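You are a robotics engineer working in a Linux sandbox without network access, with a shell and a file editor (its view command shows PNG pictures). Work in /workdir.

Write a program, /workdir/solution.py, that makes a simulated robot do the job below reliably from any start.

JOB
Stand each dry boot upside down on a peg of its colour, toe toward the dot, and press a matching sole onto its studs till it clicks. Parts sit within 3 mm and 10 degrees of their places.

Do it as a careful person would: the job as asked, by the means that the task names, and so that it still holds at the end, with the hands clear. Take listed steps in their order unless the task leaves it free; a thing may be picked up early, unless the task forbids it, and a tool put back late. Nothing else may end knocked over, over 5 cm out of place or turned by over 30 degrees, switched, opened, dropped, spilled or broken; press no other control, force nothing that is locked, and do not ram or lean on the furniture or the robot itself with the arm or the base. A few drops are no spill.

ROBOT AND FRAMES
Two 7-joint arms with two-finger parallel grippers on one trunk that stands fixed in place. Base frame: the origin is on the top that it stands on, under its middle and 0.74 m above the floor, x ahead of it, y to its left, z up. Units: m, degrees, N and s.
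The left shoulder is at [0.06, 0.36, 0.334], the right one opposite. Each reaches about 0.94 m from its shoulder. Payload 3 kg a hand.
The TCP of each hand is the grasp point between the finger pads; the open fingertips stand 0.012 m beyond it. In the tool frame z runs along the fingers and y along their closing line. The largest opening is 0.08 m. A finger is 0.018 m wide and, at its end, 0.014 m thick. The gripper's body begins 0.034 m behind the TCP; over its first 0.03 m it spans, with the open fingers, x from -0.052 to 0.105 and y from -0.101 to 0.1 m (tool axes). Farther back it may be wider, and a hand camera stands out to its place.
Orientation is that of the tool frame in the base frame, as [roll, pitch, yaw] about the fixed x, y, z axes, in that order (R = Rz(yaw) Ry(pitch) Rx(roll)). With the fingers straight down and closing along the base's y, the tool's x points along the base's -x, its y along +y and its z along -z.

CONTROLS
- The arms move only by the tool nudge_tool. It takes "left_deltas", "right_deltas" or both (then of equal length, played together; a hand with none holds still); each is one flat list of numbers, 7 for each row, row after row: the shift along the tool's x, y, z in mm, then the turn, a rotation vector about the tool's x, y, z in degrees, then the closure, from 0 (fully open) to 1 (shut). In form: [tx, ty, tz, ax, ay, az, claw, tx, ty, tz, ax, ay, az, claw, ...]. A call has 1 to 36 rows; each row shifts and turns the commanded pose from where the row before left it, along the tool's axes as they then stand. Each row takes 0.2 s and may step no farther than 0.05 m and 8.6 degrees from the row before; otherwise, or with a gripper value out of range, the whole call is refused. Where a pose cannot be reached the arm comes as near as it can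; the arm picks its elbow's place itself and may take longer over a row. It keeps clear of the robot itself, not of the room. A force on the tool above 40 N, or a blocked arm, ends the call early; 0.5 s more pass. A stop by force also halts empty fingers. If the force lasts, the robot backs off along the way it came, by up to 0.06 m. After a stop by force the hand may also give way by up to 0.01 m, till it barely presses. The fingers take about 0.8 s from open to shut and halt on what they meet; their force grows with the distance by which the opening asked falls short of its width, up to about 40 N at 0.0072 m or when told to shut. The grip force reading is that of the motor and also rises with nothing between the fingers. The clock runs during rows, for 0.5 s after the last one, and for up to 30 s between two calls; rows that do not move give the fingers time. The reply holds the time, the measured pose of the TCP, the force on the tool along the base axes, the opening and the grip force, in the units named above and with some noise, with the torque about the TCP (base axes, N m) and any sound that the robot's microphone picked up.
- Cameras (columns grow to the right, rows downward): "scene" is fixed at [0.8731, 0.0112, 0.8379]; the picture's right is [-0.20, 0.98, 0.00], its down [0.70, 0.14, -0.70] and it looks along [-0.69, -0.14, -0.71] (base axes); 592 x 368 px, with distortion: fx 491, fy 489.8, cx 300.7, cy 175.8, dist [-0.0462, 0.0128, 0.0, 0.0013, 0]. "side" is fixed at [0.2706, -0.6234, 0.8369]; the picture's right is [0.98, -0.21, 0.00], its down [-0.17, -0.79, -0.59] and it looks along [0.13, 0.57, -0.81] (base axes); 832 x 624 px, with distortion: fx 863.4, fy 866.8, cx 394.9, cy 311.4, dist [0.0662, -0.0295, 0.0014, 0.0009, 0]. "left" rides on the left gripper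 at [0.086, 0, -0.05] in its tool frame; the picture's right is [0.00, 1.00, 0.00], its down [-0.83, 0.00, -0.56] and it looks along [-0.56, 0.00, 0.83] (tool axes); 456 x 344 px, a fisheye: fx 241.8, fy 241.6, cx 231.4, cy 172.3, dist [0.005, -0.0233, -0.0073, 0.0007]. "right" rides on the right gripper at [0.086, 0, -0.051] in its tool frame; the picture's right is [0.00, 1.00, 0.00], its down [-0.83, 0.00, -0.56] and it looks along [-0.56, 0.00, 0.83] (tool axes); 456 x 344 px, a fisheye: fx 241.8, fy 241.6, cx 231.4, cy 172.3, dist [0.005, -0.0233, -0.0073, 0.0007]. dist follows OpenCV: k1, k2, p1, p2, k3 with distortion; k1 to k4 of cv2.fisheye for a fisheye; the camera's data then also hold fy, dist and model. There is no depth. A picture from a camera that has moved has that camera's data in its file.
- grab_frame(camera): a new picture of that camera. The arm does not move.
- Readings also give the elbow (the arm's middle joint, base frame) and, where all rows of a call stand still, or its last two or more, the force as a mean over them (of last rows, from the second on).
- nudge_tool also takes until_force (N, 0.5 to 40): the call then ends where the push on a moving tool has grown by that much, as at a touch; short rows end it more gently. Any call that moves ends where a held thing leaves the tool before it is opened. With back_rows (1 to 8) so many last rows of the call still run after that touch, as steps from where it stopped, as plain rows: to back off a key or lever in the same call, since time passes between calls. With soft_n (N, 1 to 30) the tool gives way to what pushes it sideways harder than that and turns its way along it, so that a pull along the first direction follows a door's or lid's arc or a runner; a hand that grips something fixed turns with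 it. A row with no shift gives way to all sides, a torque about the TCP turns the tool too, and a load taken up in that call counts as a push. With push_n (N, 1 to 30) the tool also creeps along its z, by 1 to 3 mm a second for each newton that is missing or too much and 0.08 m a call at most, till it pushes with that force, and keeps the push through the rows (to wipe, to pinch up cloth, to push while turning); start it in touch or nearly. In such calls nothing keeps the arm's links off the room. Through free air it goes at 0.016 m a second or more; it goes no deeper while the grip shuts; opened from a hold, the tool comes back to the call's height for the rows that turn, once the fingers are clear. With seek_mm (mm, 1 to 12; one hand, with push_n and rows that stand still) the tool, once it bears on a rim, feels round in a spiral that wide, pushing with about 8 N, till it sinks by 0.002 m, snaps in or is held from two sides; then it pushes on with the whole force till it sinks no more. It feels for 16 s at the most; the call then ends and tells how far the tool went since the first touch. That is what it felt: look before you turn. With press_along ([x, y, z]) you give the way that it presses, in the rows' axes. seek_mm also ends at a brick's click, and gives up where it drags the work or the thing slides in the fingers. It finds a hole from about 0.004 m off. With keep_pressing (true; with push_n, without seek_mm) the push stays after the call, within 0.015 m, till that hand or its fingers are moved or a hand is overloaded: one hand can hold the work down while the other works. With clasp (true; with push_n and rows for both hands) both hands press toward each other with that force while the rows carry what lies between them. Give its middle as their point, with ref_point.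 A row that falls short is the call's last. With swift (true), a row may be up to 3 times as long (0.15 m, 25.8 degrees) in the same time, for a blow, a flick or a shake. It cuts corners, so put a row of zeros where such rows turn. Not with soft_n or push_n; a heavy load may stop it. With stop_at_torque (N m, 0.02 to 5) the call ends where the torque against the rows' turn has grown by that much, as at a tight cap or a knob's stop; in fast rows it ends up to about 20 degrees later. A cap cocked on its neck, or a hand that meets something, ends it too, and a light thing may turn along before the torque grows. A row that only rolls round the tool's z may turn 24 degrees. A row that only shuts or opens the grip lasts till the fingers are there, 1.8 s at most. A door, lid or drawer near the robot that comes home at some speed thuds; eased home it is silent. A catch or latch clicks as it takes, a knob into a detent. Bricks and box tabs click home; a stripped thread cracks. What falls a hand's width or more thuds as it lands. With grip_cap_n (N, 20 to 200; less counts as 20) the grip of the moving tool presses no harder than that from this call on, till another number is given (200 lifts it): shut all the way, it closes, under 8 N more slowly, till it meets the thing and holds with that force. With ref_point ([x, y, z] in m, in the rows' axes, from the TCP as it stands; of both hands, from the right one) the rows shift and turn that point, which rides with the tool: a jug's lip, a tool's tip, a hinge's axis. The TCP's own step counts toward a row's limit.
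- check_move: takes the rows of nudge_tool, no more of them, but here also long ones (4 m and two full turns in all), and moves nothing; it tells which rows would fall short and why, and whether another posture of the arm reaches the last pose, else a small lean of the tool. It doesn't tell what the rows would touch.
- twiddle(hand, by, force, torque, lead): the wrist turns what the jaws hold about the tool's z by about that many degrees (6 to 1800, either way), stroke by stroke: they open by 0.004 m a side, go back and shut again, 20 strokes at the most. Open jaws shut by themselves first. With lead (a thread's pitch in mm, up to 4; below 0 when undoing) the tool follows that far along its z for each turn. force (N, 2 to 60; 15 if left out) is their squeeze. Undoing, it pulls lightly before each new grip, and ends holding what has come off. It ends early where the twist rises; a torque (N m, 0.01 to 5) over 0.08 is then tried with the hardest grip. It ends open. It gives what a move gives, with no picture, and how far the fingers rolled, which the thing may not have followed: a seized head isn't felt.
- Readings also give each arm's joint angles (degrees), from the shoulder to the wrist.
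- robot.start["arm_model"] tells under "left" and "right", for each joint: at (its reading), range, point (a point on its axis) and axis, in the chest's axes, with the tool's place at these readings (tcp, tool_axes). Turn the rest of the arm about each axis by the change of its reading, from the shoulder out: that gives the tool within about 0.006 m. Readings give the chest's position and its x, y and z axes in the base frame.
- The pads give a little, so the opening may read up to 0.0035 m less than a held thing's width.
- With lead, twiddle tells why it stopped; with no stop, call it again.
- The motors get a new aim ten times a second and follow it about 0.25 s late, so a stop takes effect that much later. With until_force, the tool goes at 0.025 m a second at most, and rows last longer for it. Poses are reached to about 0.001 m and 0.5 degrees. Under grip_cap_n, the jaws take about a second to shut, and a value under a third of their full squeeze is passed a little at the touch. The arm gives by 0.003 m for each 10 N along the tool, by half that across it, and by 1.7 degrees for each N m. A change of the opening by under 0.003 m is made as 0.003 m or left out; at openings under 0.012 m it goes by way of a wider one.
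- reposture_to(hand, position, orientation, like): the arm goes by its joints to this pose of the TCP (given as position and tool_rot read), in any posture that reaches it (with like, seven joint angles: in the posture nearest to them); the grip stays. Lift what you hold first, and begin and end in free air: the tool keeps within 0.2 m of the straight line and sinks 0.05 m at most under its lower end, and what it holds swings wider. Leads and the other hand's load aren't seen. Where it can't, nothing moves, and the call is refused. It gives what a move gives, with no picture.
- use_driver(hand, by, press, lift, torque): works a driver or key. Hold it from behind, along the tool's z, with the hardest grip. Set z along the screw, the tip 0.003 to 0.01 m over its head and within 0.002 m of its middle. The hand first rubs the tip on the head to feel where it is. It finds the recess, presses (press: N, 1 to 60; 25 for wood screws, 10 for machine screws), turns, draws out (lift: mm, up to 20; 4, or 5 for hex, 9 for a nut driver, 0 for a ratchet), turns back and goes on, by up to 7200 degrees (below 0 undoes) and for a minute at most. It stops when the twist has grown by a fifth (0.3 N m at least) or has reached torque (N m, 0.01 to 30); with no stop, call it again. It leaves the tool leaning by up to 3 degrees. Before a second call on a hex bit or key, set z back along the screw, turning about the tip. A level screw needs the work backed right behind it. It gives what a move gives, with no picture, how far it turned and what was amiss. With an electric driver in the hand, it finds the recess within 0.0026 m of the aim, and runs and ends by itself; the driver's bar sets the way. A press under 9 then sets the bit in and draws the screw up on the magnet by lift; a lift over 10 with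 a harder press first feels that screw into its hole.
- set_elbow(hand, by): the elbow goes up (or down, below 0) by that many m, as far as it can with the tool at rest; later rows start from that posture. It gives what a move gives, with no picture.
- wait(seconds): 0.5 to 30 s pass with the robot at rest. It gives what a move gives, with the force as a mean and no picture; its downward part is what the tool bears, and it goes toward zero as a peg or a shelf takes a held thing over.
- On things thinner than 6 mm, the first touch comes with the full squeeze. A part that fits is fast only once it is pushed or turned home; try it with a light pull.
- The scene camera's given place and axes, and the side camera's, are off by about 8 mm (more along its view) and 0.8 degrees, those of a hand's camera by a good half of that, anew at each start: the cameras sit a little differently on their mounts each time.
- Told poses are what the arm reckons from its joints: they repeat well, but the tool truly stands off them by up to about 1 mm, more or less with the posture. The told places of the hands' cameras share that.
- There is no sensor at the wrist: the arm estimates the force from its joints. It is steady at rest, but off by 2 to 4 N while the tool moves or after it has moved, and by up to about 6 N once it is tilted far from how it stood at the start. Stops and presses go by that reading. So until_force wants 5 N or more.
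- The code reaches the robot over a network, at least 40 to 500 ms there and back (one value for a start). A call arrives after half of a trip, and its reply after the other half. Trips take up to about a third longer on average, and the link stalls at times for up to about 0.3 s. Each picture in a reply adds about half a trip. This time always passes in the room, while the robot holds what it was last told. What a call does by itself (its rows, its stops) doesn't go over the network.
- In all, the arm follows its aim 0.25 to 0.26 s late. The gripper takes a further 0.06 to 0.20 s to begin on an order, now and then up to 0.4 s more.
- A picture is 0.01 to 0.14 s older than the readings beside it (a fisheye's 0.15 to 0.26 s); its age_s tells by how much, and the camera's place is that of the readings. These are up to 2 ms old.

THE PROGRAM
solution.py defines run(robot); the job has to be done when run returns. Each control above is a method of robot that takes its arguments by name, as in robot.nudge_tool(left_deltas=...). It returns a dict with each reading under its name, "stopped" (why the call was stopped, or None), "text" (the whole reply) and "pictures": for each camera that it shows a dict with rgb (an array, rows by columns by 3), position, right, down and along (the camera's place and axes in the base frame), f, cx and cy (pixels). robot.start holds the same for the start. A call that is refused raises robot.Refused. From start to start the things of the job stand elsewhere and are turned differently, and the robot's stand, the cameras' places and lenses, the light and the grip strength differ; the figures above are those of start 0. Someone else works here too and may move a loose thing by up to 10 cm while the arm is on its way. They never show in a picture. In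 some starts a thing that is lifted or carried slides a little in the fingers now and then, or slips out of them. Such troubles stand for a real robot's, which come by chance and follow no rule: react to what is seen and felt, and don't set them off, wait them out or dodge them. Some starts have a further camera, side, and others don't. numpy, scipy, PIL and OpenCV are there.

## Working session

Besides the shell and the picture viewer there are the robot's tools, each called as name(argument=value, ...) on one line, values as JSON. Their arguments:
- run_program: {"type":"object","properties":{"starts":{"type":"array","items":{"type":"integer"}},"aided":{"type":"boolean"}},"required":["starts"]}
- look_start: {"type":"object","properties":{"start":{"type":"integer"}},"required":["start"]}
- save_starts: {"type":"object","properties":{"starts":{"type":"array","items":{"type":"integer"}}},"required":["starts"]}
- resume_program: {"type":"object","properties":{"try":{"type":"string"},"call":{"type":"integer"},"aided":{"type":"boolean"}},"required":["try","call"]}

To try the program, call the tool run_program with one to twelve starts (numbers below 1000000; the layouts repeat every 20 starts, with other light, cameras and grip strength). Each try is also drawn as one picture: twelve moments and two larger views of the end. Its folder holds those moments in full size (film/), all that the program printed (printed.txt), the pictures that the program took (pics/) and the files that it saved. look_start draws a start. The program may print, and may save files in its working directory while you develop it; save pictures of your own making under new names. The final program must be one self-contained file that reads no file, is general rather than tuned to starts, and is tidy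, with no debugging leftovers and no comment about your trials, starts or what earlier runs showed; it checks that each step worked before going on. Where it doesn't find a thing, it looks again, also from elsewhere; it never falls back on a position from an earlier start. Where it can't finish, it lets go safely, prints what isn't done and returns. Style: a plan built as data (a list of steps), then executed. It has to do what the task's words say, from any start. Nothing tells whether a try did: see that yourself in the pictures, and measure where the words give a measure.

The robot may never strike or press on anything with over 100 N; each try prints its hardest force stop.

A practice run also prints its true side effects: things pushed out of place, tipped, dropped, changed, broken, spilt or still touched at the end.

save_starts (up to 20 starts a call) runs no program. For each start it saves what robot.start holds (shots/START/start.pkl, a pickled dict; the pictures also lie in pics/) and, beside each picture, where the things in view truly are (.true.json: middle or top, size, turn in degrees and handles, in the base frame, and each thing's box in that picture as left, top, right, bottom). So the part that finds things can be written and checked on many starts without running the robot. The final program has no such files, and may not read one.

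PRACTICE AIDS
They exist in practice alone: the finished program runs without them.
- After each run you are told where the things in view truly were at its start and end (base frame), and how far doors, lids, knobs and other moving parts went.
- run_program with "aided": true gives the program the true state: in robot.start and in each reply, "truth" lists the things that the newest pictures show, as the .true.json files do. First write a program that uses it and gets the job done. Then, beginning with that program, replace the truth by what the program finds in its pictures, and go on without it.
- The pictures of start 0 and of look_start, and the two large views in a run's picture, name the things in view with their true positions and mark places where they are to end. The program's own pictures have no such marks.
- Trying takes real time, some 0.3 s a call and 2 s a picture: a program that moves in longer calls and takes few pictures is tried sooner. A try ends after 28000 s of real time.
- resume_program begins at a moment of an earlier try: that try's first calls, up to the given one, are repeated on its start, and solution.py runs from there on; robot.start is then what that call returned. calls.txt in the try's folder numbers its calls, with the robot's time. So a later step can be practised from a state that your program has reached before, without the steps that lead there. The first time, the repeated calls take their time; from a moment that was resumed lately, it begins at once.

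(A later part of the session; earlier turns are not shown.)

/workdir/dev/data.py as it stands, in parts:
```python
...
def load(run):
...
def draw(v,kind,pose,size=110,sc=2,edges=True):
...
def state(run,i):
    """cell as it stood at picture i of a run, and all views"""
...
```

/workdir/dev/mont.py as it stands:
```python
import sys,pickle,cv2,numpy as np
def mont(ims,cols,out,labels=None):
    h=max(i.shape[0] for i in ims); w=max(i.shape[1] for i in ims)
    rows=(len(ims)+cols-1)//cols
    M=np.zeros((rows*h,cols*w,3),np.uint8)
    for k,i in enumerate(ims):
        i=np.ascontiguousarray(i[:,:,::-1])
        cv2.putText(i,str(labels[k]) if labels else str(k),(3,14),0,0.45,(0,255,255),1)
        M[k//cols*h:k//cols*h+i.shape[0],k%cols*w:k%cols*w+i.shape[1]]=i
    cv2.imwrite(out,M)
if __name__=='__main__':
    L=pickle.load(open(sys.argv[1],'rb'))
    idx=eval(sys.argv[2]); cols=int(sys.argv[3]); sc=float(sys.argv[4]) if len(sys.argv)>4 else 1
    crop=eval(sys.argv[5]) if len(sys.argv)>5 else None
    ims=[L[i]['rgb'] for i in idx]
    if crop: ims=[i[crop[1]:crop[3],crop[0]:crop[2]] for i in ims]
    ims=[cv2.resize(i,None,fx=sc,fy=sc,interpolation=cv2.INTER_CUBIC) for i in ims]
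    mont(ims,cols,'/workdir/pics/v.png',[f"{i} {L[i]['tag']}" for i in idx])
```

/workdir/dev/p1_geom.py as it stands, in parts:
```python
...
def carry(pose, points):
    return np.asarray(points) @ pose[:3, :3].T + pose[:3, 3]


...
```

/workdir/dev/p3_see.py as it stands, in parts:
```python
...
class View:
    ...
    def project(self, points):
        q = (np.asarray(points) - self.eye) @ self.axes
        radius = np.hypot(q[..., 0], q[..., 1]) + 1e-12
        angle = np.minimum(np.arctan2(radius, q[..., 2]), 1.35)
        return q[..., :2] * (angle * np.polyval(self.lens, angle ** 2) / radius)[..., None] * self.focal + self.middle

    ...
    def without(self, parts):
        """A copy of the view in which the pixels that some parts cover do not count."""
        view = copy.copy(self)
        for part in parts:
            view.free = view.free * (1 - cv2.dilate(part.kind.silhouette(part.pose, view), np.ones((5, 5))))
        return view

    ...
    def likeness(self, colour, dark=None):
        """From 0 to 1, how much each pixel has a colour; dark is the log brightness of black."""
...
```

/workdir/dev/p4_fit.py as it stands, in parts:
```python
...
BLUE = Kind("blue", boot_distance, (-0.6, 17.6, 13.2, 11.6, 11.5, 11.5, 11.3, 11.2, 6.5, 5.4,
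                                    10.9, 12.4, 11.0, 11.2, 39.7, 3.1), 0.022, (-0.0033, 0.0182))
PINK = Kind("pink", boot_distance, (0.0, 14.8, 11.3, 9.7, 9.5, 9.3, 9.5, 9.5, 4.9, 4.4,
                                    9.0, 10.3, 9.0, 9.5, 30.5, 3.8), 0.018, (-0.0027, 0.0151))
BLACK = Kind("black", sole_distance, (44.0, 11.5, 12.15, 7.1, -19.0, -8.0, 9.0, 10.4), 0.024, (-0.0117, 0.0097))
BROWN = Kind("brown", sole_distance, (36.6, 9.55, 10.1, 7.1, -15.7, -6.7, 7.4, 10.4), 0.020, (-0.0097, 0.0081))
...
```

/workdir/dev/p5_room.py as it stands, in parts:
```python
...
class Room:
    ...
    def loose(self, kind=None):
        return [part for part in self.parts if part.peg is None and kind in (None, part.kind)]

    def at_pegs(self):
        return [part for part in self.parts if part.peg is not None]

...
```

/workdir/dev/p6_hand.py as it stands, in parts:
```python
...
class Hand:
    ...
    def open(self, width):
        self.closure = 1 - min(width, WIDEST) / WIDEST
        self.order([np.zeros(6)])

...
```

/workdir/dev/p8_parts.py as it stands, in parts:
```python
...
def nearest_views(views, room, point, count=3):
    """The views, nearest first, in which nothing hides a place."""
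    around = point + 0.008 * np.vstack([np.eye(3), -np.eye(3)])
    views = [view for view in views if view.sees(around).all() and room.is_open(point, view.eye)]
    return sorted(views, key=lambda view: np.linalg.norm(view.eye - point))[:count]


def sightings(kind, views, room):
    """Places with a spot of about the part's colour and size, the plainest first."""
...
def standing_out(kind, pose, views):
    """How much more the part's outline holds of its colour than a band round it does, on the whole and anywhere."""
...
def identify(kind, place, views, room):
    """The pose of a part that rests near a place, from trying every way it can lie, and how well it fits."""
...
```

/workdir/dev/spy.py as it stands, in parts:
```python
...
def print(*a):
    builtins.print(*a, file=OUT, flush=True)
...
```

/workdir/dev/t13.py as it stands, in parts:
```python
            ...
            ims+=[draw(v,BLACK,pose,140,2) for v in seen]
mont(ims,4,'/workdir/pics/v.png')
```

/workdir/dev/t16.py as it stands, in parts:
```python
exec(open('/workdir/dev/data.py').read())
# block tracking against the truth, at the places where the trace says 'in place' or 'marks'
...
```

run_program(starts=[21,44,66,91,112,133,154,177,198,219,236,247], aided=true)

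```text
start 21: the program ran to its end; ended at 996 s after 605 calls; force stops 0; side effects: none; picture: runs/020_start21/film.png
truly, at the start (base frame, m): dry blue boot middle [0.322, -0.254, 0.02], turned 17.0 degrees; dry blue boot middle [0.416, 0.088, 0.02], turned -120.0 degrees; dry pink boot middle [0.418, -0.186, 0.018], turned 66.0 degrees; dry pink boot middle [0.328, 0.153, 0.018], turned 107.0 degrees; large black sole middle [0.416, -0.067, 0.015], turned 148.0 degrees; large black sole middle [0.266, -0.184, 0.012], turned 47.0 degrees; small brown sole middle [0.216, -0.063, 0.006], turned 69.0 degrees; small brown sole middle [0.199, -0.316, 0.006], turned -83.0 degrees; small work board middle [0.375, -0.05, 0.005], turned 90.0 degrees; peg block middle [0.327, -0.05, 0.04], turned 90.0 degrees
truly, at the end (base frame, m): dry blue boot middle [0.323, -0.117, 0.072], turned 90.0 degrees; dry blue boot middle [0.323, -0.072, 0.072], turned 91.0 degrees; dry pink boot middle [0.321, 0.015, 0.068], turned 90.0 degrees; dry pink boot middle [0.321, -0.029, 0.068], turned 90.0 degrees; large black sole middle [0.324, -0.072, 0.095], turned 90.0 degrees; large black sole middle [0.325, -0.117, 0.095], turned 90.0 degrees; small brown sole middle [0.322, 0.015, 0.086], turned 90.0 degrees; small brown sole middle [0.322, -0.029, 0.086], turned 90.0 degrees; clay doughnut middle [0.21, -0.63, 0.009], turned -90.0 degrees

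start 44: the program ran to its end; ended at 7393 s after 4205 calls; force stops 0; side effects: none; picture: runs/020_start44/film.png
truly, at the start (base frame, m): dry blue boot middle [0.222, -0.154, 0.02], turned 17.0 degrees; dry blue boot middle [0.316, 0.188, 0.02], turned -120.0 degrees; dry pink boot middle [0.318, -0.086, 0.018], turned 66.0 degrees; dry pink boot middle [0.228, 0.253, 0.018], turned 106.0 degrees; large black sole middle [0.345, 0.107, 0.015], turned 29.0 degrees; large black sole middle [0.414, -0.212, 0.006], turned -37.0 degrees; small brown sole middle [0.371, 0.007, 0.015], turned 8.0 degrees; small brown sole middle [0.276, -0.243, 0.006], turned 132.0 degrees
truly, at the end (base frame, m): dry blue boot middle [0.223, -0.017, 0.072], turned 89.0 degrees; dry blue boot middle [0.222, 0.028, 0.072], turned 90.0 degrees; dry pink boot middle [0.318, -0.086, 0.018], turned 89.0 degrees; dry pink boot middle [0.329, -0.085, 0.037], turned -91.0 degrees; large black sole middle [0.225, -0.017, 0.095], turned 90.0 degrees; large black sole middle [0.223, 0.028, 0.096], turned 90.0 degrees; small brown sole middle [0.371, 0.007, 0.015], turned 8.0 degrees; small brown sole middle [0.276, -0.243, 0.006], turned 132.0 degrees

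start 66: the program ran to its end; ended at 822 s after 554 calls; force stops 0; side effects: none; picture: runs/020_start66/film.png
truly, at the start (base frame, m): dry blue boot middle [0.322, -0.154, 0.02], turned 17.0 degrees; dry blue boot middle [0.416, 0.188, 0.02], turned -120.0 degrees; dry pink boot middle [0.418, -0.086, 0.018], turned 66.0 degrees; dry pink boot middle [0.328, 0.253, 0.018], turned 106.0 degrees; large black sole middle [0.33, 0.344, 0.006], turned 127.0 degrees; large black sole middle [0.204, -0.063, 0.006], turned -122.0 degrees; small brown sole middle [0.389, 0.404, 0.006], turned -31.0 degrees; small brown sole middle [0.413, 0.027, 0.015], turned 130.0 degrees; small work board middle [0.375, 0.05, 0.005], turned 90.0 degrees; peg block middle [0.327, 0.05, 0.04], turned 90.0 degrees
truly, at the end (base frame, m): dry blue boot middle [0.323, -0.017, 0.072], turned 90.0 degrees; dry blue boot middle [0.322, 0.027, 0.072], turned 91.0 degrees; dry pink boot middle [0.321, 0.115, 0.068], turned 89.0 degrees; dry pink boot middle [0.322, 0.071, 0.068], turned 89.0 degrees; large black sole middle [0.324, -0.017, 0.095], turned 91.0 degrees; large black sole middle [0.324, 0.027, 0.095], turned 91.0 degrees; small brown sole middle [0.323, 0.115, 0.086], turned 90.0 degrees; small brown sole middle [0.323, 0.071, 0.086], turned 90.0 degrees; clay doughnut middle [0.21, -0.53, 0.009], turned -90.0 degrees; charm tin middle [0.2, -0.62, 0.01], turned 80.0 degrees

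start 91: the program ran to its end; ended at 1065 s after 743 calls; force stops 0; side effects: none; picture: runs/020_start91/film.png
truly, at the start (base frame, m): dry blue boot middle [0.272, -0.154, 0.02], turned 17.0 degrees; dry blue boot middle [0.366, 0.188, 0.02], turned -120.0 degrees; dry pink boot middle [0.368, -0.086, 0.018], turned 66.0 degrees; dry pink boot middle [0.278, 0.253, 0.018], turned 107.0 degrees; large black sole middle [0.31, 0.369, 0.006], turned -99.0 degrees; large black sole middle [0.431, -0.189, 0.012], turned -150.0 degrees; small brown sole middle [0.236, 0.175, 0.015], turned 16.0 degrees; small brown sole middle [0.387, 0.007, 0.015], turned 21.0 degrees; small work board middle [0.325, 0.05, 0.005], turned 90.0 degrees; peg block middle [0.277, 0.05, 0.04], turned 90.0 degrees
truly, at the end (base frame, m): dry blue boot middle [0.273, 0.029, 0.072], turned 89.0 degrees; dry blue boot middle [0.273, -0.015, 0.072], turned 91.0 degrees; dry pink boot middle [0.271, 0.117, 0.068], turned 90.0 degrees; dry pink boot middle [0.271, 0.073, 0.068], turned 91.0 degrees; large black sole middle [0.274, 0.029, 0.095], turned 89.0 degrees; large black sole middle [0.275, -0.015, 0.095], turned 90.0 degrees; small brown sole middle [0.273, 0.117, 0.086], turned 89.0 degrees; small brown sole middle [0.273, 0.073, 0.086], turned 90.0 degrees; clay doughnut middle [0.16, -0.53, 0.009], turned -90.0 degrees

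start 112: the program ran to its end; ended at 1008 s after 655 calls; force stops 0; side effects: none; picture: runs/020_start112/film.png
truly, at the start (base frame, m): dry blue boot middle [0.272, -0.204, 0.02], turned 17.0 degrees; dry blue boot middle [0.366, 0.138, 0.02], turned -120.0 degrees; dry pink boot middle [0.368, -0.136, 0.018], turned 66.0 degrees; dry pink boot middle [0.278, 0.203, 0.018], turned 107.0 degrees; large black sole middle [0.433, -0.044, 0.012], turned -82.0 degrees; large black sole middle [0.419, 0.041, 0.015], turned 72.0 degrees; small brown sole middle [0.458, 0.229, 0.006], turned -149.0 degrees; small brown sole middle [0.147, -0.214, 0.006], turned 26.0 degrees; small work board middle [0.325, 0.0, 0.005], turned 90.0 degrees; peg block middle [0.277, 0.0, 0.04], turned 90.0 degrees
truly, at the end (base frame, m): dry blue boot middle [0.273, -0.066, 0.072], turned 91.0 degrees; dry blue boot middle [0.273, -0.022, 0.072], turned 91.0 degrees; dry pink boot middle [0.271, 0.022, 0.068], turned 90.0 degrees; dry pink boot middle [0.271, 0.066, 0.068], turned 90.0 degrees; large black sole middle [0.275, -0.066, 0.095], turned 91.0 degrees; large black sole middle [0.275, -0.022, 0.095], turned 91.0 degrees; small brown sole middle [0.273, 0.066, 0.086], turned 90.0 degrees; small brown sole middle [0.273, 0.022, 0.086], turned 90.0 degrees

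start 133: the program ran to its end; ended at 882 s after 566 calls; force stops 0; side effects: none; picture: runs/020_start133/film.png
truly, at the start (base frame, m): dry blue boot middle [0.222, -0.104, 0.02], turned 17.0 degrees; dry blue boot middle [0.316, 0.238, 0.02], turned -120.0 degrees; dry pink boot middle [0.318, -0.036, 0.018], turned 66.0 degrees; dry pink boot middle [0.228, 0.303, 0.018], turned 106.0 degrees; large black sole middle [0.221, 0.227, 0.015], turned 109.0 degrees; large black sole middle [0.107, -0.195, 0.006], turned 167.0 degrees; small brown sole middle [0.36, 0.034, 0.015], turned -104.0 degrees; small brown sole middle [0.421, -0.126, 0.006], turned 166.0 degrees
truly, at the end (base frame, m): dry blue boot middle [0.223, 0.034, 0.072], turned 90.0 degrees; dry blue boot middle [0.223, 0.079, 0.072], turned 91.0 degrees; dry pink boot middle [0.221, 0.123, 0.068], turned 90.0 degrees; dry pink boot middle [0.221, 0.167, 0.068], turned 90.0 degrees; large black sole middle [0.224, 0.034, 0.095], turned 90.0 degrees; large black sole middle [0.225, 0.079, 0.095], turned 90.0 degrees; small brown sole middle [0.223, 0.123, 0.086], turned 90.0 degrees; small brown sole middle [0.223, 0.167, 0.086], turned 90.0 degrees

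start 154: the program ran to its end; ended at 821 s after 560 calls; force stops 0; side effects: none; picture: runs/020_start154/film.png
truly, at the start (base frame, m): dry blue boot middle [0.222, -0.204, 0.02], turned 17.0 degrees; dry blue boot middle [0.316, 0.138, 0.02], turned -120.0 degrees; dry pink boot middle [0.318, -0.136, 0.018], turned 66.0 degrees; dry pink boot middle [0.228, 0.203, 0.018], turned 107.0 degrees; large black sole middle [0.397, 0.057, 0.006], turned -105.0 degrees; large black sole middle [0.381, -0.097, 0.012], turned -43.0 degrees; small brown sole middle [0.413, 0.125, 0.006], turned -170.0 degrees; small brown sole middle [0.112, -0.163, 0.006], turned 106.0 degrees
truly, at the end (base frame, m): dry blue boot middle [0.222, -0.066, 0.072], turned 91.0 degrees; dry blue boot middle [0.222, -0.022, 0.072], turned 91.0 degrees; dry pink boot middle [0.219, 0.066, 0.068], turned 90.0 degrees; dry pink boot middle [0.22, 0.022, 0.068], turned 91.0 degrees; large black sole middle [0.223, -0.022, 0.095], turned 91.0 degrees; large black sole middle [0.224, -0.066, 0.095], turned 91.0 degrees; small brown sole middle [0.221, 0.022, 0.086], turned 91.0 degrees; small brown sole middle [0.221, 0.065, 0.086], turned 91.0 degrees

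start 177: the program ran to its end; ended at 994 s after 572 calls; force stops 0; side effects: none; picture: runs/020_start177/film.png
truly, at the start (base frame, m): dry blue boot middle [0.222, -0.204, 0.02], turned 17.0 degrees; dry blue boot middle [0.316, 0.138, 0.02], turned -120.0 degrees; dry pink boot middle [0.318, -0.136, 0.018], turned 66.0 degrees; dry pink boot middle [0.228, 0.203, 0.018], turned 106.0 degrees; large black sole middle [0.405, 0.036, 0.006], turned 144.0 degrees; large black sole middle [0.324, -0.053, 0.015], turned -131.0 degrees; small brown sole middle [0.358, 0.247, 0.015], turned -163.0 degrees; small brown sole middle [0.12, -0.174, 0.006], turned 142.0 degrees
truly, at the end (base frame, m): dry blue boot middle [0.222, -0.066, 0.072], turned 90.0 degrees; dry blue boot middle [0.222, -0.022, 0.072], turned 90.0 degrees; dry pink boot middle [0.221, 0.022, 0.068], turned 90.0 degrees; dry pink boot middle [0.221, 0.066, 0.068], turned 90.0 degrees; large black sole middle [0.224, -0.066, 0.095], turned 90.0 degrees; large black sole middle [0.224, -0.022, 0.095], turned 90.0 degrees; small brown sole middle [0.223, 0.022, 0.086], turned 90.0 degrees; small brown sole middle [0.222, 0.066, 0.086], turned 90.0 degrees

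start 198: the program ran to its end; ended at 817 s after 526 calls; force stops 0; side effects: none; picture: runs/020_start198/film.png
truly, at the start (base frame, m): dry blue boot middle [0.272, -0.304, 0.02], turned 17.0 degrees; dry blue boot middle [0.366, 0.038, 0.02], turned -120.0 degrees; dry pink boot middle [0.368, -0.236, 0.018], turned 66.0 degrees; dry pink boot middle [0.278, 0.103, 0.018], turned 106.0 degrees; large black sole middle [0.185, -0.134, 0.006], turned 44.0 degrees; large black sole middle [0.414, -0.162, 0.015], turned 180.0 degrees; small brown sole middle [0.454, 0.152, 0.006], turned 126.0 degrees; small brown sole middle [0.471, -0.281, 0.006], turned -72.0 degrees; small work board middle [0.325, -0.1, 0.005], turned 90.0 degrees; peg block middle [0.277, -0.1, 0.04], turned 90.0 degrees
truly, at the end (base frame, m): dry blue boot middle [0.273, -0.166, 0.072], turned 89.0 degrees; dry blue boot middle [0.273, -0.122, 0.072], turned 90.0 degrees; dry pink boot middle [0.271, -0.034, 0.068], turned 90.0 degrees; dry pink boot middle [0.271, -0.078, 0.068], turned 90.0 degrees; large black sole middle [0.275, -0.166, 0.095], turned 90.0 degrees; large black sole middle [0.275, -0.122, 0.095], turned 90.0 degrees; small brown sole middle [0.273, -0.078, 0.086], turned 90.0 degrees; small brown sole middle [0.273, -0.033, 0.086], turned 90.0 degrees

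start 219: the program ran to its end; ended at 1279 s after 662 calls; force stops 0; side effects: none; picture: runs/020_start219/film.png
truly, at the start (base frame, m): dry blue boot middle [0.222, -0.154, 0.02], turned 17.0 degrees; dry blue boot middle [0.316, 0.188, 0.02], turned -120.0 degrees; dry pink boot middle [0.318, -0.086, 0.018], turned 66.0 degrees; dry pink boot middle [0.228, 0.253, 0.018], turned 106.0 degrees; large black sole middle [0.336, 0.341, 0.006], turned -144.0 degrees; large black sole middle [0.131, 0.103, 0.006], turned -5.0 degrees; small brown sole middle [0.418, 0.011, 0.006], turned 140.0 degrees; small brown sole middle [0.127, 0.009, 0.006], turned -96.0 degrees; small work board middle [0.275, 0.05, 0.005], turned 90.0 degrees; peg block middle [0.227, 0.05, 0.04], turned 90.0 degrees
truly, at the end (base frame, m): dry blue boot middle [0.223, 0.03, 0.072], turned 91.0 degrees; dry blue boot middle [0.223, -0.014, 0.072], turned 91.0 degrees; dry pink boot middle [0.221, 0.074, 0.068], turned 90.0 degrees; dry pink boot middle [0.222, 0.118, 0.068], turned 90.0 degrees; large black sole middle [0.225, 0.03, 0.095], turned 90.0 degrees; large black sole middle [0.225, -0.013, 0.095], turned 90.0 degrees; small brown sole middle [0.223, 0.074, 0.086], turned 90.0 degrees; small brown sole middle [0.223, 0.119, 0.086], turned 90.0 degrees

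start 236: the program ran to its end; ended at 997 s after 655 calls; force stops 1, the hardest at 44 N; side effects: none; picture: runs/020_start236/film.png
truly, at the start (base frame, m): dry blue boot middle [0.222, -0.154, 0.02], turned 17.0 degrees; dry blue boot middle [0.316, 0.188, 0.02], turned -120.0 degrees; dry pink boot middle [0.318, -0.086, 0.018], turned 66.0 degrees; dry pink boot middle [0.228, 0.253, 0.018], turned 107.0 degrees; large black sole middle [0.1, 0.235, 0.006], turned 124.0 degrees; large black sole middle [0.415, 0.021, 0.006], turned 110.0 degrees; small brown sole middle [0.39, 0.169, 0.01], turned -138.0 degrees; small brown sole middle [0.148, 0.038, 0.006], turned 102.0 degrees
truly, at the end (base frame, m): dry blue boot middle [0.223, -0.016, 0.072], turned 90.0 degrees; dry blue boot middle [0.223, 0.029, 0.072], turned 91.0 degrees; dry pink boot middle [0.221, 0.073, 0.068], turned 90.0 degrees; dry pink boot middle [0.221, 0.117, 0.068], turned 90.0 degrees; large black sole middle [0.224, -0.016, 0.095], turned 90.0 degrees; large black sole middle [0.224, 0.029, 0.095], turned 90.0 degrees; small brown sole middle [0.223, 0.117, 0.086], turned 90.0 degrees; small brown sole middle [0.223, 0.073, 0.086], turned 90.0 degrees

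start 247: the program ran to its end; ended at 1135 s after 760 calls; force stops 0; side effects: none; picture: runs/020_start247/film.png
truly, at the start (base frame, m): dry blue boot middle [0.222, -0.304, 0.02], turned 17.0 degrees; dry blue boot middle [0.316, 0.038, 0.02], turned -120.0 degrees; dry pink boot middle [0.318, -0.236, 0.018], turned 66.0 degrees; dry pink boot middle [0.228, 0.103, 0.018], turned 106.0 degrees; large black sole middle [0.311, -0.167, 0.015], turned 81.0 degrees; large black sole middle [0.123, -0.152, 0.006], turned -126.0 degrees; small brown sole middle [0.313, -0.069, 0.015], turned -123.0 degrees; small brown sole middle [0.203, -0.421, 0.006], turned -110.0 degrees; clay doughnut middle [0.11, -0.68, 0.009], turned -90.0 degrees; small work board middle [0.275, -0.1, 0.005], turned 90.0 degrees; peg block middle [0.227, -0.1, 0.04], turned 90.0 degrees; charm tin middle [0.1, -0.77, 0.01], turned 80.0 degrees
truly, at the end (base frame, m): dry blue boot middle [0.223, -0.167, 0.072], turned 90.0 degrees; dry blue boot middle [0.223, -0.123, 0.072], turned 90.0 degrees; dry pink boot middle [0.221, -0.079, 0.068], turned 90.0 degrees; dry pink boot middle [0.221, -0.034, 0.068], turned 93.0 degrees; large black sole middle [0.225, -0.168, 0.095], turned 90.0 degrees; large black sole middle [0.224, -0.124, 0.095], turned 90.0 degrees; small brown sole middle [0.223, -0.034, 0.086], turned 90.0 degrees; small brown sole middle [0.223, -0.079, 0.086], turned 90.0 degrees
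```

```bash
cd /workdir; head -70 runs/020_start44/trace.txt | cut -c1-180; grep -v "^ " runs/020_start44/trace.txt | sort | uniq -c
```

```text
  60 14 cal right 6 0.88 [227.9  50.4  34.8]
  89 20 cal left 6 0.89 [226.6  50.4  33.8]
  120 22 not at pink boot [ 0.32  -0.088  0.02 ] 0.5
  140 24 plan pink boot 0.6 [0.226 0.252 0.02 ] [-0.059 -0.998 -0.023] None
  140 24 bring out ('right', 238, 3, 0.0195) None
  150 25 pick 1 0.84 0.93 [ 0.6  0.  -0.5  0.1  1.3 -1.7]
  150 25 turned 0
  158 26 hold right pink boot 0.86 [-0.04  0.74  0.14  0.75 -0.37 -0.85]
   @ 168.4 call 93 nudge_tool stopped in row 11 (right hand): the force on the tool changed by as much as was asked; the commanded pose now lies on the row's line, as far along as 
  179 28 not at pink boot [ 0.33  -0.09   0.037] 0.34
  236 38 not at pink boot [ 0.32  -0.087  0.02 ] 0.31
  293 48 not at pink boot [ 0.32  -0.088  0.02 ] 0.31
  350 58 not at pink boot [ 0.32  -0.088  0.02 ] 0.32
stand pink boot 1 on its peg: no loose pink boot was found
  405 68 not at pink boot [ 0.328 -0.087  0.029] None
  461 78 not at pink boot [ 0.32  -0.088  0.019] 0.33
  515 88 not at pink boot [ 0.32  -0.088  0.02 ] 0.33
stand pink boot 1 on its peg: no loose pink boot was found
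  572 98 not at pink boot [ 0.321 -0.088  0.021] 0.32
  630 108 not at pink boot [ 0.32  -0.088  0.019] 0.33
  686 118 not at pink boot [ 0.32  -0.088  0.02 ] 0.33
stand pink boot 1 on its peg: no loose pink boot was found
  745 128 not at pink boot [ 0.32  -0.087  0.02 ] 0.31
  803 138 not at pink boot [ 0.32  -0.088  0.019] 0.33
  861 148 not at pink boot [ 0.32  -0.088  0.02 ] 0.34
stand pink boot 1 on its peg: no loose pink boot was found
  923 158 not at pink boot [ 0.321 -0.087  0.023] 0.33
  983 168 not at pink boot [ 0.32  -0.088  0.02 ] 0.34
  1041 178 not at pink boot [ 0.32  -0.088  0.02 ] 0.31
stand pink boot 1 on its peg: no loose pink boot was found
  1100 188 not at pink boot [ 0.32  -0.087  0.02 ] 0.31
  1156 198 not at pink boot [ 0.32  -0.088  0.019] 0.33
  1211 208 not at pink boot [ 0.32  -0.088  0.02 ] 0.32
stand pink boot 2 on its peg: no loose pink boot was found
  1269 218 not at pink boot [ 0.32  -0.088  0.021] 0.31
  1326 228 not at pink boot [ 0.32  -0.088  0.019] 0.33
  1380 238 not at pink boot [ 0.32  -0.088  0.02 ] 0.31
stand pink boot 2 on its peg: no loose pink boot was found
  1439 248 not at pink boot [ 0.32  -0.088  0.02 ] 0.32
  1498 258 not at pink boot [ 0.32  -0.088  0.02 ] 0.33
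  1554 268 not at pink boot [ 0.32  -0.088  0.02 ] 0.32
stand pink boot 2 on its peg: no loose pink boot was found
  1612 278 not at pink boot [ 0.327 -0.087  0.024] None
  1670 288 not at pink boot [ 0.32  -0.088  0.02 ] 0.34
  1727 298 not at pink boot [ 0.32  -0.088  0.019] 0.32
stand pink boot 2 on its peg: no loose pink boot was found
  1786 308 not at pink boot [ 0.32  -0.087  0.02 ] 0.32
  1846 318 not at pink boot [ 0.32  -0.088  0.02 ] 0.33
  1903 328 not at pink boot [ 0.32  -0.088  0.02 ] 0.32
stand pink boot 2 on its peg: no loose pink boot was found
  1918 330 plan blue boot 0.79 [0.312 0.189 0.021] [ 0.015 -1.    -0.014] ('left', 238, 3, (True, 1))
  1926 331 pick 1 0.8 0.94 [ 0.2  0.3  0.2 -0.3 -0.1  1.1]
  1926 331 turned 0
  1939 332 hold left blue boot 0.76 [ 0.03  0.43 -0.15  0.19 -0.27  0.09]
  1944 333 hold left blue boot 0.78 [ 0.02  0.42 -0.21  0.5  -0.45 -0.04]
  1952 335 meet 2 0.59 [ 0.6 -1.2 -1.6  0.1 -0.6  0.4] [0.324 0.025 0.15 ]
  1965 336 hold right blue boot 0.76 [ 1.4 -0.1  0.8  0.5 -1.6 -0.1]
  1976 338 hold right blue boot 0.71 [ 1.6 -0.   1.   0.3 -1.5 -0.1]
  1976 338 SLID 0.82 [  4.   -0.1  -2.2   0.2 -10.8  -0.9]
  1976 338 marks [1.   1.   1.   1.   0.73 0.84 0.68 0.79] [ 0.806 -0.767 -0.019] -0.0
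  1982 338 boot down [ 0.1 -0.1 23.5] [1.5, -0.1, 0.4]
  1984 338 BOOT PUSH {} [-0.2  0.5 20.3] [-2.3, 0.0, 5.6]
   @ 1988.6 call 1116 nudge_tool stopped in row 8 (right hand): it sank and bears again, or is held from two sides; the commanded pose is now the measured one None
  1989 338 BOOT PUSH {'seek_mm': 4} [1.6 0.7 1. ] [0.9, 0.3, 1.1]
  1996 340 marks [1.   0.   1.   1.   0.82 0.27 0.79 0.82] [0.27  0.048 0.03 ] 0.0
  1996 340 in place blue boot 0.6 [ 1.5 -0.  -0.2  0.4 -3.9  1.1]
  2012 342 plan blue boot 0.77 [ 0.22  -0.157  0.021] [0.033 0.999 0.025] ('right', 246, 3, (True, 0))
  2025 343 pick 1 0.8 0.94 [ 0.6 -0.1  1.1  0.3 -1.2 -0.4]
  2025 343 turned 0
  2038 344 hold right blue boot 0.45 [ 0.4  -0.66 -0.4   0.3  -0.88 -0.07]
      1 not done: stand pink boot 1 on its peg; stand pink boot 2 on its peg; press a sole onto pink boot 1; press a sole onto pink boot 2
     10 press a sole onto pink boot 1: no loose pink boot was found
     10 press a sole onto pink boot 2: no loose pink boot was found
     10 stand pink boot 1 on its peg: no loose pink boot was found
     10 stand pink boot 2 on its peg: no loose pink boot was found
      1 times {'reposture_to': (1542, 2.39), 'wait': (1280, 0.77), 'grab_frame': (1280, 0.75), 'nudge_tool': (103, 2.15)} cpu 1504
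```

```bash
cd /workdir; for s in 21 66 91 112 133 154 177 198 219 236 247; do echo == $s; cut -c1-180 runs/020_start$s/trace.txt | grep -v -E "in place|studs|touch|push|boot down|marks|hold| pick |turned| meet| cal | plan |bring out \(.*None$|^times|all done" ; done
```

```text
== 21
   @refused left [ -22   35   56  128   36   48 -193] [ 25   2  25 134  -1  45  51] [ 0.389 -0.028  0.222]
  379 57 BOOT PUSH {} [-0.3 -0.1  1.7] [0.7, -0.5, 0.2]
  425 65 SLID 0.62 [ -0.1  -7.5   0.7 -11.1  -1.    1.7]
stand blue boot 2 on its peg: the blue boot has slid in the right hand
while making ready again: no place was found for the blue boot
stand blue boot 2 on its peg: a hand is not free
while making ready again: no place was found for the blue boot
stand blue boot 2 on its peg: a hand is not free
while making ready again: no place was found for the blue boot
stand blue boot 2 on its peg: a hand is not free
while making ready again: no place was found for the blue boot
stand blue boot 2 on its peg: a hand is not free
while making ready again: no place was found for the blue boot
press a sole onto pink boot 1: a hand is not free
while making ready again: no place was found for the blue boot
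press a sole onto pink boot 1: a hand is not free
while making ready again: no place was found for the blue boot
press a sole onto pink boot 1: a hand is not free
while making ready again: no place was found for the blue boot
press a sole onto pink boot 1: a hand is not free
while making ready again: no place was found for the blue boot
press a sole onto pink boot 1: a hand is not free
while making ready again: no place was found for the blue boot
press a sole onto pink boot 2: a hand is not free
while making ready again: no place was found for the blue boot
press a sole onto pink boot 2: a hand is not free
while making ready again: no place was found for the blue boot
press a sole onto pink boot 2: a hand is not free
while making ready again: no place was found for the blue boot
press a sole onto pink boot 2: a hand is not free
while making ready again: no place was found for the blue boot
press a sole onto pink boot 2: a hand is not free
while making ready again: no place was found for the blue boot
press a sole onto blue boot 1: a hand is not free
while making ready again: no place was found for the blue boot
press a sole onto blue boot 1: a hand is not free
while making ready again: no place was found for the blue boot
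press a sole onto blue boot 1: a hand is not free
while making ready again: no place was found for the blue boot
press a sole onto blue boot 1: a hand is not free
while making ready again: no place was found for the blue boot
press a sole onto blue boot 1: a hand is not free
while making ready again: no place was found for the blue boot
press a sole onto blue boot 2: a hand is not free
while making ready again: no place was found for the blue boot
press a sole onto blue boot 2: a hand is not free
while making ready again: no place was found for the blue boot
press a sole onto blue boot 2: a hand is not free
while making ready again: no place was found for the blue boot
press a sole onto blue boot 2: a hand is not free
while making ready again: no place was found for the blue boot
press a sole onto blue boot 2: a hand is not free
while making ready again: no place was found for the blue boot
  637 91 bring out None ('left', 263, array([0.035 , 0.0606, 0.    ]))
  902 116 SLID 0.9 [ 0.   2.3 -0.9 13.  -0.9 -0.3]
press a sole onto blue boot 2: the black sole has slid in the left hand
== 66
  318 48 BOOT PUSH {} [-0.029 -0.124  0.349] [-4.0, 2.6, 8.7]
  421 65 not at blue boot [ 0.321 -0.157  0.022] None
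   @refused left [ -28   17   40  150  147  -21 -101] [ 15  14  16 143  75   6 -27] [0.5   0.159 0.106]
== 91
   @refused right [ 22   7   4 122   2  44 -20] [ 67  40   7 103   5  24 -37] [0.254 0.312 0.093]
   @refused right [ 43  23   7 113   2  34 -28] [ 67  40   7 103   5  24 -37] [0.254 0.312 0.093]
   @refused right [ 54  31   8 108   3  28 -32] [ 67  40   7 103   5  24 -37] [0.254 0.312 0.093]
   @refused right [ 59  36   9 106   2  26 -33] [ 67  40   7 103   5  24 -37] [0.254 0.312 0.093]
   @refused right [ 62  38   8 104   3  25 -34] [ 67  40   7 103   5  24 -37] [0.254 0.312 0.093]
a view was left out: no clear way for the right arm
   @ 269.1 call 183 nudge_tool stopped in row 6 (left hand): the held thing left the tool; the commanded pose is now the measured one None
stand pink boot 2 on its peg: the pink boot slipped out of the left hand
  351 52 BOOT PUSH {} [ 0.296 -0.592  0.099] [-2.5, -0.3, 8.1]
  384 58 SLID 0.72 [ 0.1  7.5  3.3 12.8 -0.2 -0.9]
stand blue boot 1 on its peg: the blue boot has slid in the left hand
while making ready again: no place was found for the blue boot
stand blue boot 1 on its peg: a hand is not free
while making ready again: no place was found for the blue boot
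stand blue boot 1 on its peg: a hand is not free
while making ready again: no place was found for the blue boot
stand blue boot 1 on its peg: a hand is not free
while making ready again: no place was found for the blue boot
stand blue boot 1 on its peg: a hand is not free
while making ready again: no place was found for the blue boot
stand blue boot 2 on its peg: a hand is not free
while making ready again: no place was found for the blue boot
stand blue boot 2 on its peg: a hand is not free
while making ready again: no place was found for the blue boot
stand blue boot 2 on its peg: a hand is not free
while making ready again: no place was found for the blue boot
stand blue boot 2 on its peg: a hand is not free
while making ready again: no place was found for the blue boot
stand blue boot 2 on its peg: a hand is not free
while making ready again: no place was found for the blue boot
press a sole onto pink boot 1: a hand is not free
while making ready again: no place was found for the blue boot
press a sole onto pink boot 1: a hand is not free
while making ready again: no place was found for the blue boot
press a sole onto pink boot 1: a hand is not free
while making ready again: no place was found for the blue boot
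press a sole onto pink boot 1: a hand is not free
while making ready again: no place was found for the blue boot
press a sole onto pink boot 1: a hand is not free
while making ready again: no place was found for the blue boot
press a sole onto pink boot 2: a hand is not free
while making ready again: no place was found for the blue boot
press a sole onto pink boot 2: a hand is not free
while making ready again: no place was found for the blue boot
press a sole onto pink boot 2: a hand is not free
while making ready again: no place was found for the blue boot
press a sole onto pink boot 2: a hand is not free
while making ready again: no place was found for the blue boot
press a sole onto pink boot 2: a hand is not free
while making ready again: no place was found for the blue boot
press a sole onto blue boot 1: a hand is not free
while making ready again: no place was found for the blue boot
press a sole onto blue boot 1: a hand is not free
while making ready again: no place was found for the blue boot
press a sole onto blue boot 1: a hand is not free
while making ready again: no place was found for the blue boot
press a sole onto blue boot 1: a hand is not free
while making ready again: no place was found for the blue boot
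press a sole onto blue boot 1: a hand is not free
while making ready again: no place was found for the blue boot
press a sole onto blue boot 2: a hand is not free
while making ready again: no place was found for the blue boot
press a sole onto blue boot 2: a hand is not free
while making ready again: no place was found for the blue boot
press a sole onto blue boot 2: a hand is not free
while making ready again: no place was found for the blue boot
press a sole onto blue boot 2: a hand is not free
while making ready again: no place was found for the blue boot
press a sole onto blue boot 2: a hand is not free
while making ready again: no place was found for the blue boot
   @ 400.9 call 276 nudge_tool stopped in row 20 (left hand): the force on the tool changed by as much as was asked; the commanded pose now lies on the row's line, as far along as 
  419 63 not at blue boot [0.273 0.03  0.063] None
   @refused left [ 74  22 -11 138  -7   6  26] [  35  -14   11  158  132   23 -143] [0.361 0.052 0.216]
   @refused left [  27   14  -38  153 -150  -18  -49] [ 56   2  -6 150   0  28  49] [0.34  0.028 0.138]
   @refused left [  27   14  -38  153 -150  -18  -49] [ 41   8 -22 152 -75   5   0] [0.446 0.163 0.11 ]
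  900 129 not at black sole [ 0.43 -0.19  0.01] 0.4
  973 142 SLID 0.94 [ 0.1 -2.  -0.7  1.2 -1.1  0.3]
== 112
   @ 241.8 call 150 reposture_to stopped (right hand): the held thing left the tool; the commanded pose is now the measured one None
stand pink boot 2 on its peg: the pink boot slipped out of the right hand
  250 40 not at pink boot [ 0.382 -0.03   0.014] None
  530 75 SLID 0.82 [-0.2  3.  -1.2  5.5  0.2  1.3]
  563 80 SLID 0.83 [ 3.5 -0.5 -3.5 -1.9 -7.7 -0.3]
  576 80 BOOT PUSH {} [ 0.9 -0.3  1.2] [-1.8, -1.3, 6.7]
  612 86 SLID 0.91 [ 0.2  0.1 -0.3 -1.8 -0.3  0.1]
  779 111 SLID 0.95 [ 0.2  0.1  0.2 -0.3 -1.  -1. ]
  812 115 not at black sole [ 0.435 -0.046  0.008] 0.57
   @ 885.5 call 576 nudge_tool stopped in row 2 (right hand): the force on the tool changed by as much as was asked; the commanded pose now lies on the row's line, as far along as 
press a sole onto blue boot 2: the right hand met something on its way
== 133
   @refused left [ 72  18 -12 146  -3   2  19] [  42   -4   -6  162  108   42 -153] [0.324 0.077 0.139]
  520 72 BOOT PUSH {} [-0.6  0.2  3.8] [0.4, 1.0, 1.4]
  678 96 SLID 0.87 [-1.1  0.3  1.  -0.4  1.1 -2.1]
== 154
  114 22 not at pink boot [ 0.32  -0.139  0.02 ] 0.52
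  230 37 BOOT PUSH {} [-0.1  0.1  5.7] [0.4, 0.3, 0.8]
   @ 236.1 call 147 nudge_tool stopped in row 8 (left hand): it sank and bears again, or is held from two sides; the commanded pose is now the measured one None
  236 37 BOOT PUSH {'seek_mm': 4} [-0.851  0.079 -0.833] [-3.2, 0.2, 2.3]
  276 44 SLID 0.76 [ 0.  -2.   2.  -6.3  0.4  2.8]
== 177
== 198
== 219
stand pink boot 1 on its peg: the pink boot does not lie as it did
  178 26 not at pink boot [ 0.319 -0.089  0.019] None
   @refused left [ 42  13  11 153   6   2 -10] [  67   -3  -24  160  135   37 -187] [0.328 0.052 0.14 ]
  692 82 bring out None ('left', 257, array([-0.  , -0.07,  0.  ]))
   @ 719.3 call 375 nudge_tool stopped in row 16 (left hand): the force on the tool changed by as much as was asked; the commanded pose now lies on the row's line, as far along as 
  826 94 not at brown sole [ 0.127 -0.045  0.004] None
  861 96 bring out None ('right', 288, array([-0.  , -0.04,  0.  ]))
  948 100 SLID 0.95 [ 0.3  0.1  0.4  0.4 -1.3  0.1]
  1015 106 SLID 0.95 [ 2.5  0.2 -0.4 -0.4 -0.2 -0.2]
  1086 112 SLID 0.8 [-0.5 -0.3 -0.2 -3.8  0.  -0.7]
== 236
  434 66 SLID 0.78 [ 1.6 -0.1  0.1  0.8 -2.4  1.1]
  496 76 bring out None ('right', 268, array([0. , 0.1, 0. ]))
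   @ 520.4 call 340 nudge_tool stopped in row 6 (right hand): the force on the tool passed its limit at 44 N (the readings are from after the stop); the commanded pose is now the m
  534 78 bring out None ('right', 278, array([-0.02  ,  0.0346,  0.    ]))
  628 88 not at brown sole [0.389 0.17  0.004] 0.57
  628 88 not at brown sole [ 0.106 -0.532  0.01 ] None
  706 101 SLID 0.2 [  0.   -0.9   2.9 -41.    0.2   1.5]
press a sole onto pink boot 2: the brown sole has slid in the left hand
  788 111 bring out None ('right', 248, array([-0.  , -0.04,  0.  ]))
== 247
   @ 131.2 call 86 reposture_to stopped (right hand): the held thing left the tool; the commanded pose is now the measured one None
stand pink boot 1 on its peg: the pink boot slipped out of the right hand
   @refused right [ 72  21 -11 141  -4   4  20] [  34  -10    3  162  115   39 -123] [ 0.35  -0.072  0.179]
  322 49 SLID 0.84 [-0.1  3.7 -0.4  5.6  0.6 -0.1]
   @refused left [ -29   30   68  136   50   46 -198] [-23  29  78 143 -46  41  93] [ 0.289 -0.034  0.142]
  370 54 BOOT PUSH {} [ 0.6  0.5 -1.3] [-1.2, 2.5, 8.0]
  535 79 SLID 0.78 [ 4.6 -0.4  2.2 -1.4 -5.9  0.3]
  543 79 BOOT PUSH {} [ 0.3 -0.3 23.8] [-1.0, 1.8, 6.6]
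   @ 547.5 call 362 nudge_tool stopped in row 8 (left hand): it sank and bears again, or is held from two sides; the commanded pose is now the measured one None
  548 79 BOOT PUSH {'seek_mm': 4} [ 0.8 -1.1  3. ] [-2.7, 0.3, 2.5]
  589 86 SLID 0.95 [ 0.4  0.1  0.7  0.6 -1.4 -0.2]
  660 97 not at brown sole [ 0.204 -0.419  0.008] 0.54
  721 107 not at brown sole [ 0.205 -0.419  0.008] 0.53
  778 117 bring out None None
press a sole onto pink boot 2: neither hand gets at the brown sole
  797 119 not at brown sole [ 0.204 -0.422  0.007] 0.57
  977 144 SLID 0.96 [ 3.1 -0.  -0.4 -0.4 -0.4  0.2]
  987 146 SLID 0.97 [ 2.   0.  -0.4  0.3 -0.1 -0.1]
```

```bash
cd /workdir; cat > dev/t17.py <<'E'
exec(open('/workdir/dev/data.py').read())
ims=[];lab=[]
for run,i,kind,place in (('020_start44',22,PINK,[0.32,-0.088,0.02]),('020_start154',22,PINK,[0.32,-0.139,0.02]),('020_start66',65,BLUE,[0.321,-0.157,0.022]),('020_start91',129,BLACK,[0.43,-0.19,0.01]),('020_start112',115,BLACK,[0.435,-0.046,0.008]),
   ('020_start219',94,BROWN,[0.127,-0.045,0.004]),('020_start236',88,BROWN,[0.389,0.17,0.004]),('020_start247',97,BROWN,[0.204,-0.419,0.008]),('020_start247',119,BROWN,[0.204,-0.419,0.008])):
    cell,V=state(run,i-1); room=cell.room; place=np.array(place)
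    room.parts=[p for p in room.parts if np.linalg.norm(p.middle-place)>0.035]
    lo=i-2 if not (run=='020_start236') else i-4
    views=[v.without(room.at_pegs()+room.loose(kind)) for v in V[lo:lo+2]]
    T=[(t['centre'],t['yaw'],t['tilt']) for v in V[lo:lo+2] for t in v.d['truth'] if kind.name in t['name'] and np.linalg.norm(place-t['centre'])<0.11]
    print(run,i,T[:1],[p.round(3).tolist() for p in sightings(kind,views,room)[:6]])
    for p in sightings(kind,views,room)[:5]:
        if np.linalg.norm(p-place)<0.04:
            seen=nearest_views(views,room,p)
            if not seen: print('  unseen'); continue
            pose,q=identify(kind,p,seen,room); print('  ',p,carry(pose,kind.middle),round(q,2),pose[2,:3],[round(float(standing_out(kind,pose,[v])),2) for v in seen])
            for v in seen:
                ims.append(draw(v,kind,pose,110,2)); lab.append(run[4:])
                c=v.project(carry(pose,kind.middle)); ims.append(cv2.resize(np.repeat(255*cv2.getRectSubPix(v.likeness(kind.colour).astype(np.float32),(110,110),tuple(map(float,c)))[...,None],3,2).astype(np.uint8),None,fx=2,fy=2)); lab.append('')
            break
mont(ims,8,'/workdir/pics/v.png',lab)
E
python3 dev/t17.py
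```

```text
bash:  6005 Killed                     python3 dev/t17.py
```

View /workdir/pics/v.png

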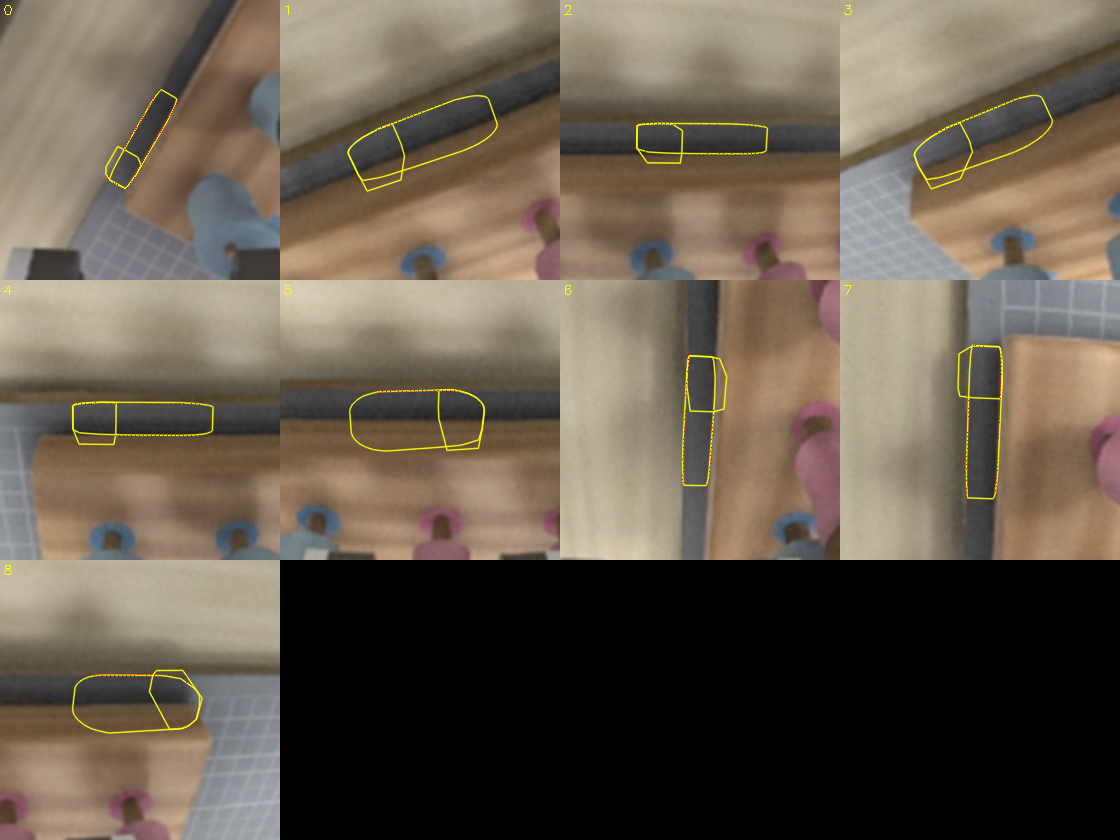

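```bash
cd /workdir; python3 - <<'E'
import pickle
p='runs/020_start44/log.pkl'; D=pickle.load(open(p,'rb')); D['log']=D['log'][:60]; pickle.dump(D,open(p,'wb'))
E
rm -rf runs/020_start44/pics; df -h /workdir | tail -1; python3 dev/t17.py
```

```text
/dev/vda        252G  4.6G   77G   6% /
020_start44 22 [([0.318, -0.086, 0.018], 66.0, 93)] [[0.32, -0.09, 0.017], [0.206, 0.104, 0.042], [0.208, 0.154, 0.017]]
   [ 0.32  -0.09   0.017] [ 0.3202 -0.0883  0.0173] 0.5 [0.1347 0.9904 0.0321] [0.92, 0.94]
020_start154 22 [([0.318, -0.136, 0.018], 66.0, 93)] [[0.32, -0.14, 0.017], [0.204, 0.094, 0.017], [0.204, 0.044, 0.042]]
   [ 0.32  -0.14   0.017] [ 0.3199 -0.1384  0.0178] 0.52 [-0.0085  0.9991  0.0414] [0.97, 0.93]
020_start66 65 [([0.401, -0.157, 0.02], 29.0, 93)] [[0.398, -0.158, 0.017], [0.422, -0.164, 0.017], [0.356, 0.002, 0.042], [0.356, 0.052, 0.042], [0.32, 0.0, 0.042]]
020_start91 129 [([0.431, -0.189, 0.012], -151.0, 27)] [[0.428, -0.186, 0.008], [0.236, 0.098, 0.043], [0.26, -0.038, 0.043], [0.238, 0.042, 0.043], [0.324, 0.04, 0.017], [0.324, 0.124, 0.017]]
   [ 0.428 -0.186  0.008] [ 0.4287 -0.1888  0.0109] 0.4 [-0.0914  0.9757  0.1989] [0.57, 0.54]
020_start112 115 [([0.432, -0.044, 0.012], -81.0, 19)] [[0.426, -0.044, 0.008], [0.278, -0.102, 0.017], [0.326, 0.006, 0.017], [0.324, -0.064, 0.017], [0.326, -0.032, 0.017], [0.32, 0.078, 0.017]]
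   [ 0.426 -0.044  0.008] [ 0.4317 -0.0427  0.0079] 0.57 [0.116  0.0293 0.9928] [0.61, 0.56]
020_start219 94 [([0.127, -0.007, 0.006], -94.0, 0)] [[0.13, -0.008, 0.008], [0.248, 0.09, 0.041], [0.292, 0.09, 0.017]]
   [ 0.13  -0.008  0.008] [ 0.1275 -0.0071  0.0044] 0.73 [0.0297 0.0464 0.9985] [0.5, 0.83]
020_start236 88 [([0.39, 0.169, 0.01], -139.0, 18)] [[0.39, 0.168, 0.008], [0.208, 0.134, 0.042], [0.244, 0.034, 0.042], [0.21, -0.038, 0.042], [0.22, 0.088, 0.042]]
   [0.39  0.168 0.008] [0.3949 0.1705 0.0047] 0.79 [0.0373 0.222  0.9743] [0.71]
020_start247 97 [([0.203, -0.421, 0.006], -110.0, 0)] [[0.204, -0.422, 0.008], [0.198, 0.028, 0.017], [0.198, 0.082, 0.017], [0.234, 0.018, 0.017], [0.2, -0.052, 0.042]]
   [ 0.204 -0.422  0.008] [ 0.2037 -0.4217  0.0037] 0.54 [0.033  0.2057 0.9781] [0.79, 0.91]
020_start247 119 [([0.203, -0.421, 0.006], -110.0, 0)] [[0.204, -0.422, 0.008], [0.198, 0.03, 0.017], [0.198, 0.082, 0.017], [0.234, 0.014, 0.017], [0.262, -0.174, 0.042], [0.188, 0.142, 0.017]]
   [ 0.204 -0.422  0.008] [ 0.2039 -0.4218  0.0043] 0.57 [0.0283 0.188  0.9818] [0.91, 0.8]
```

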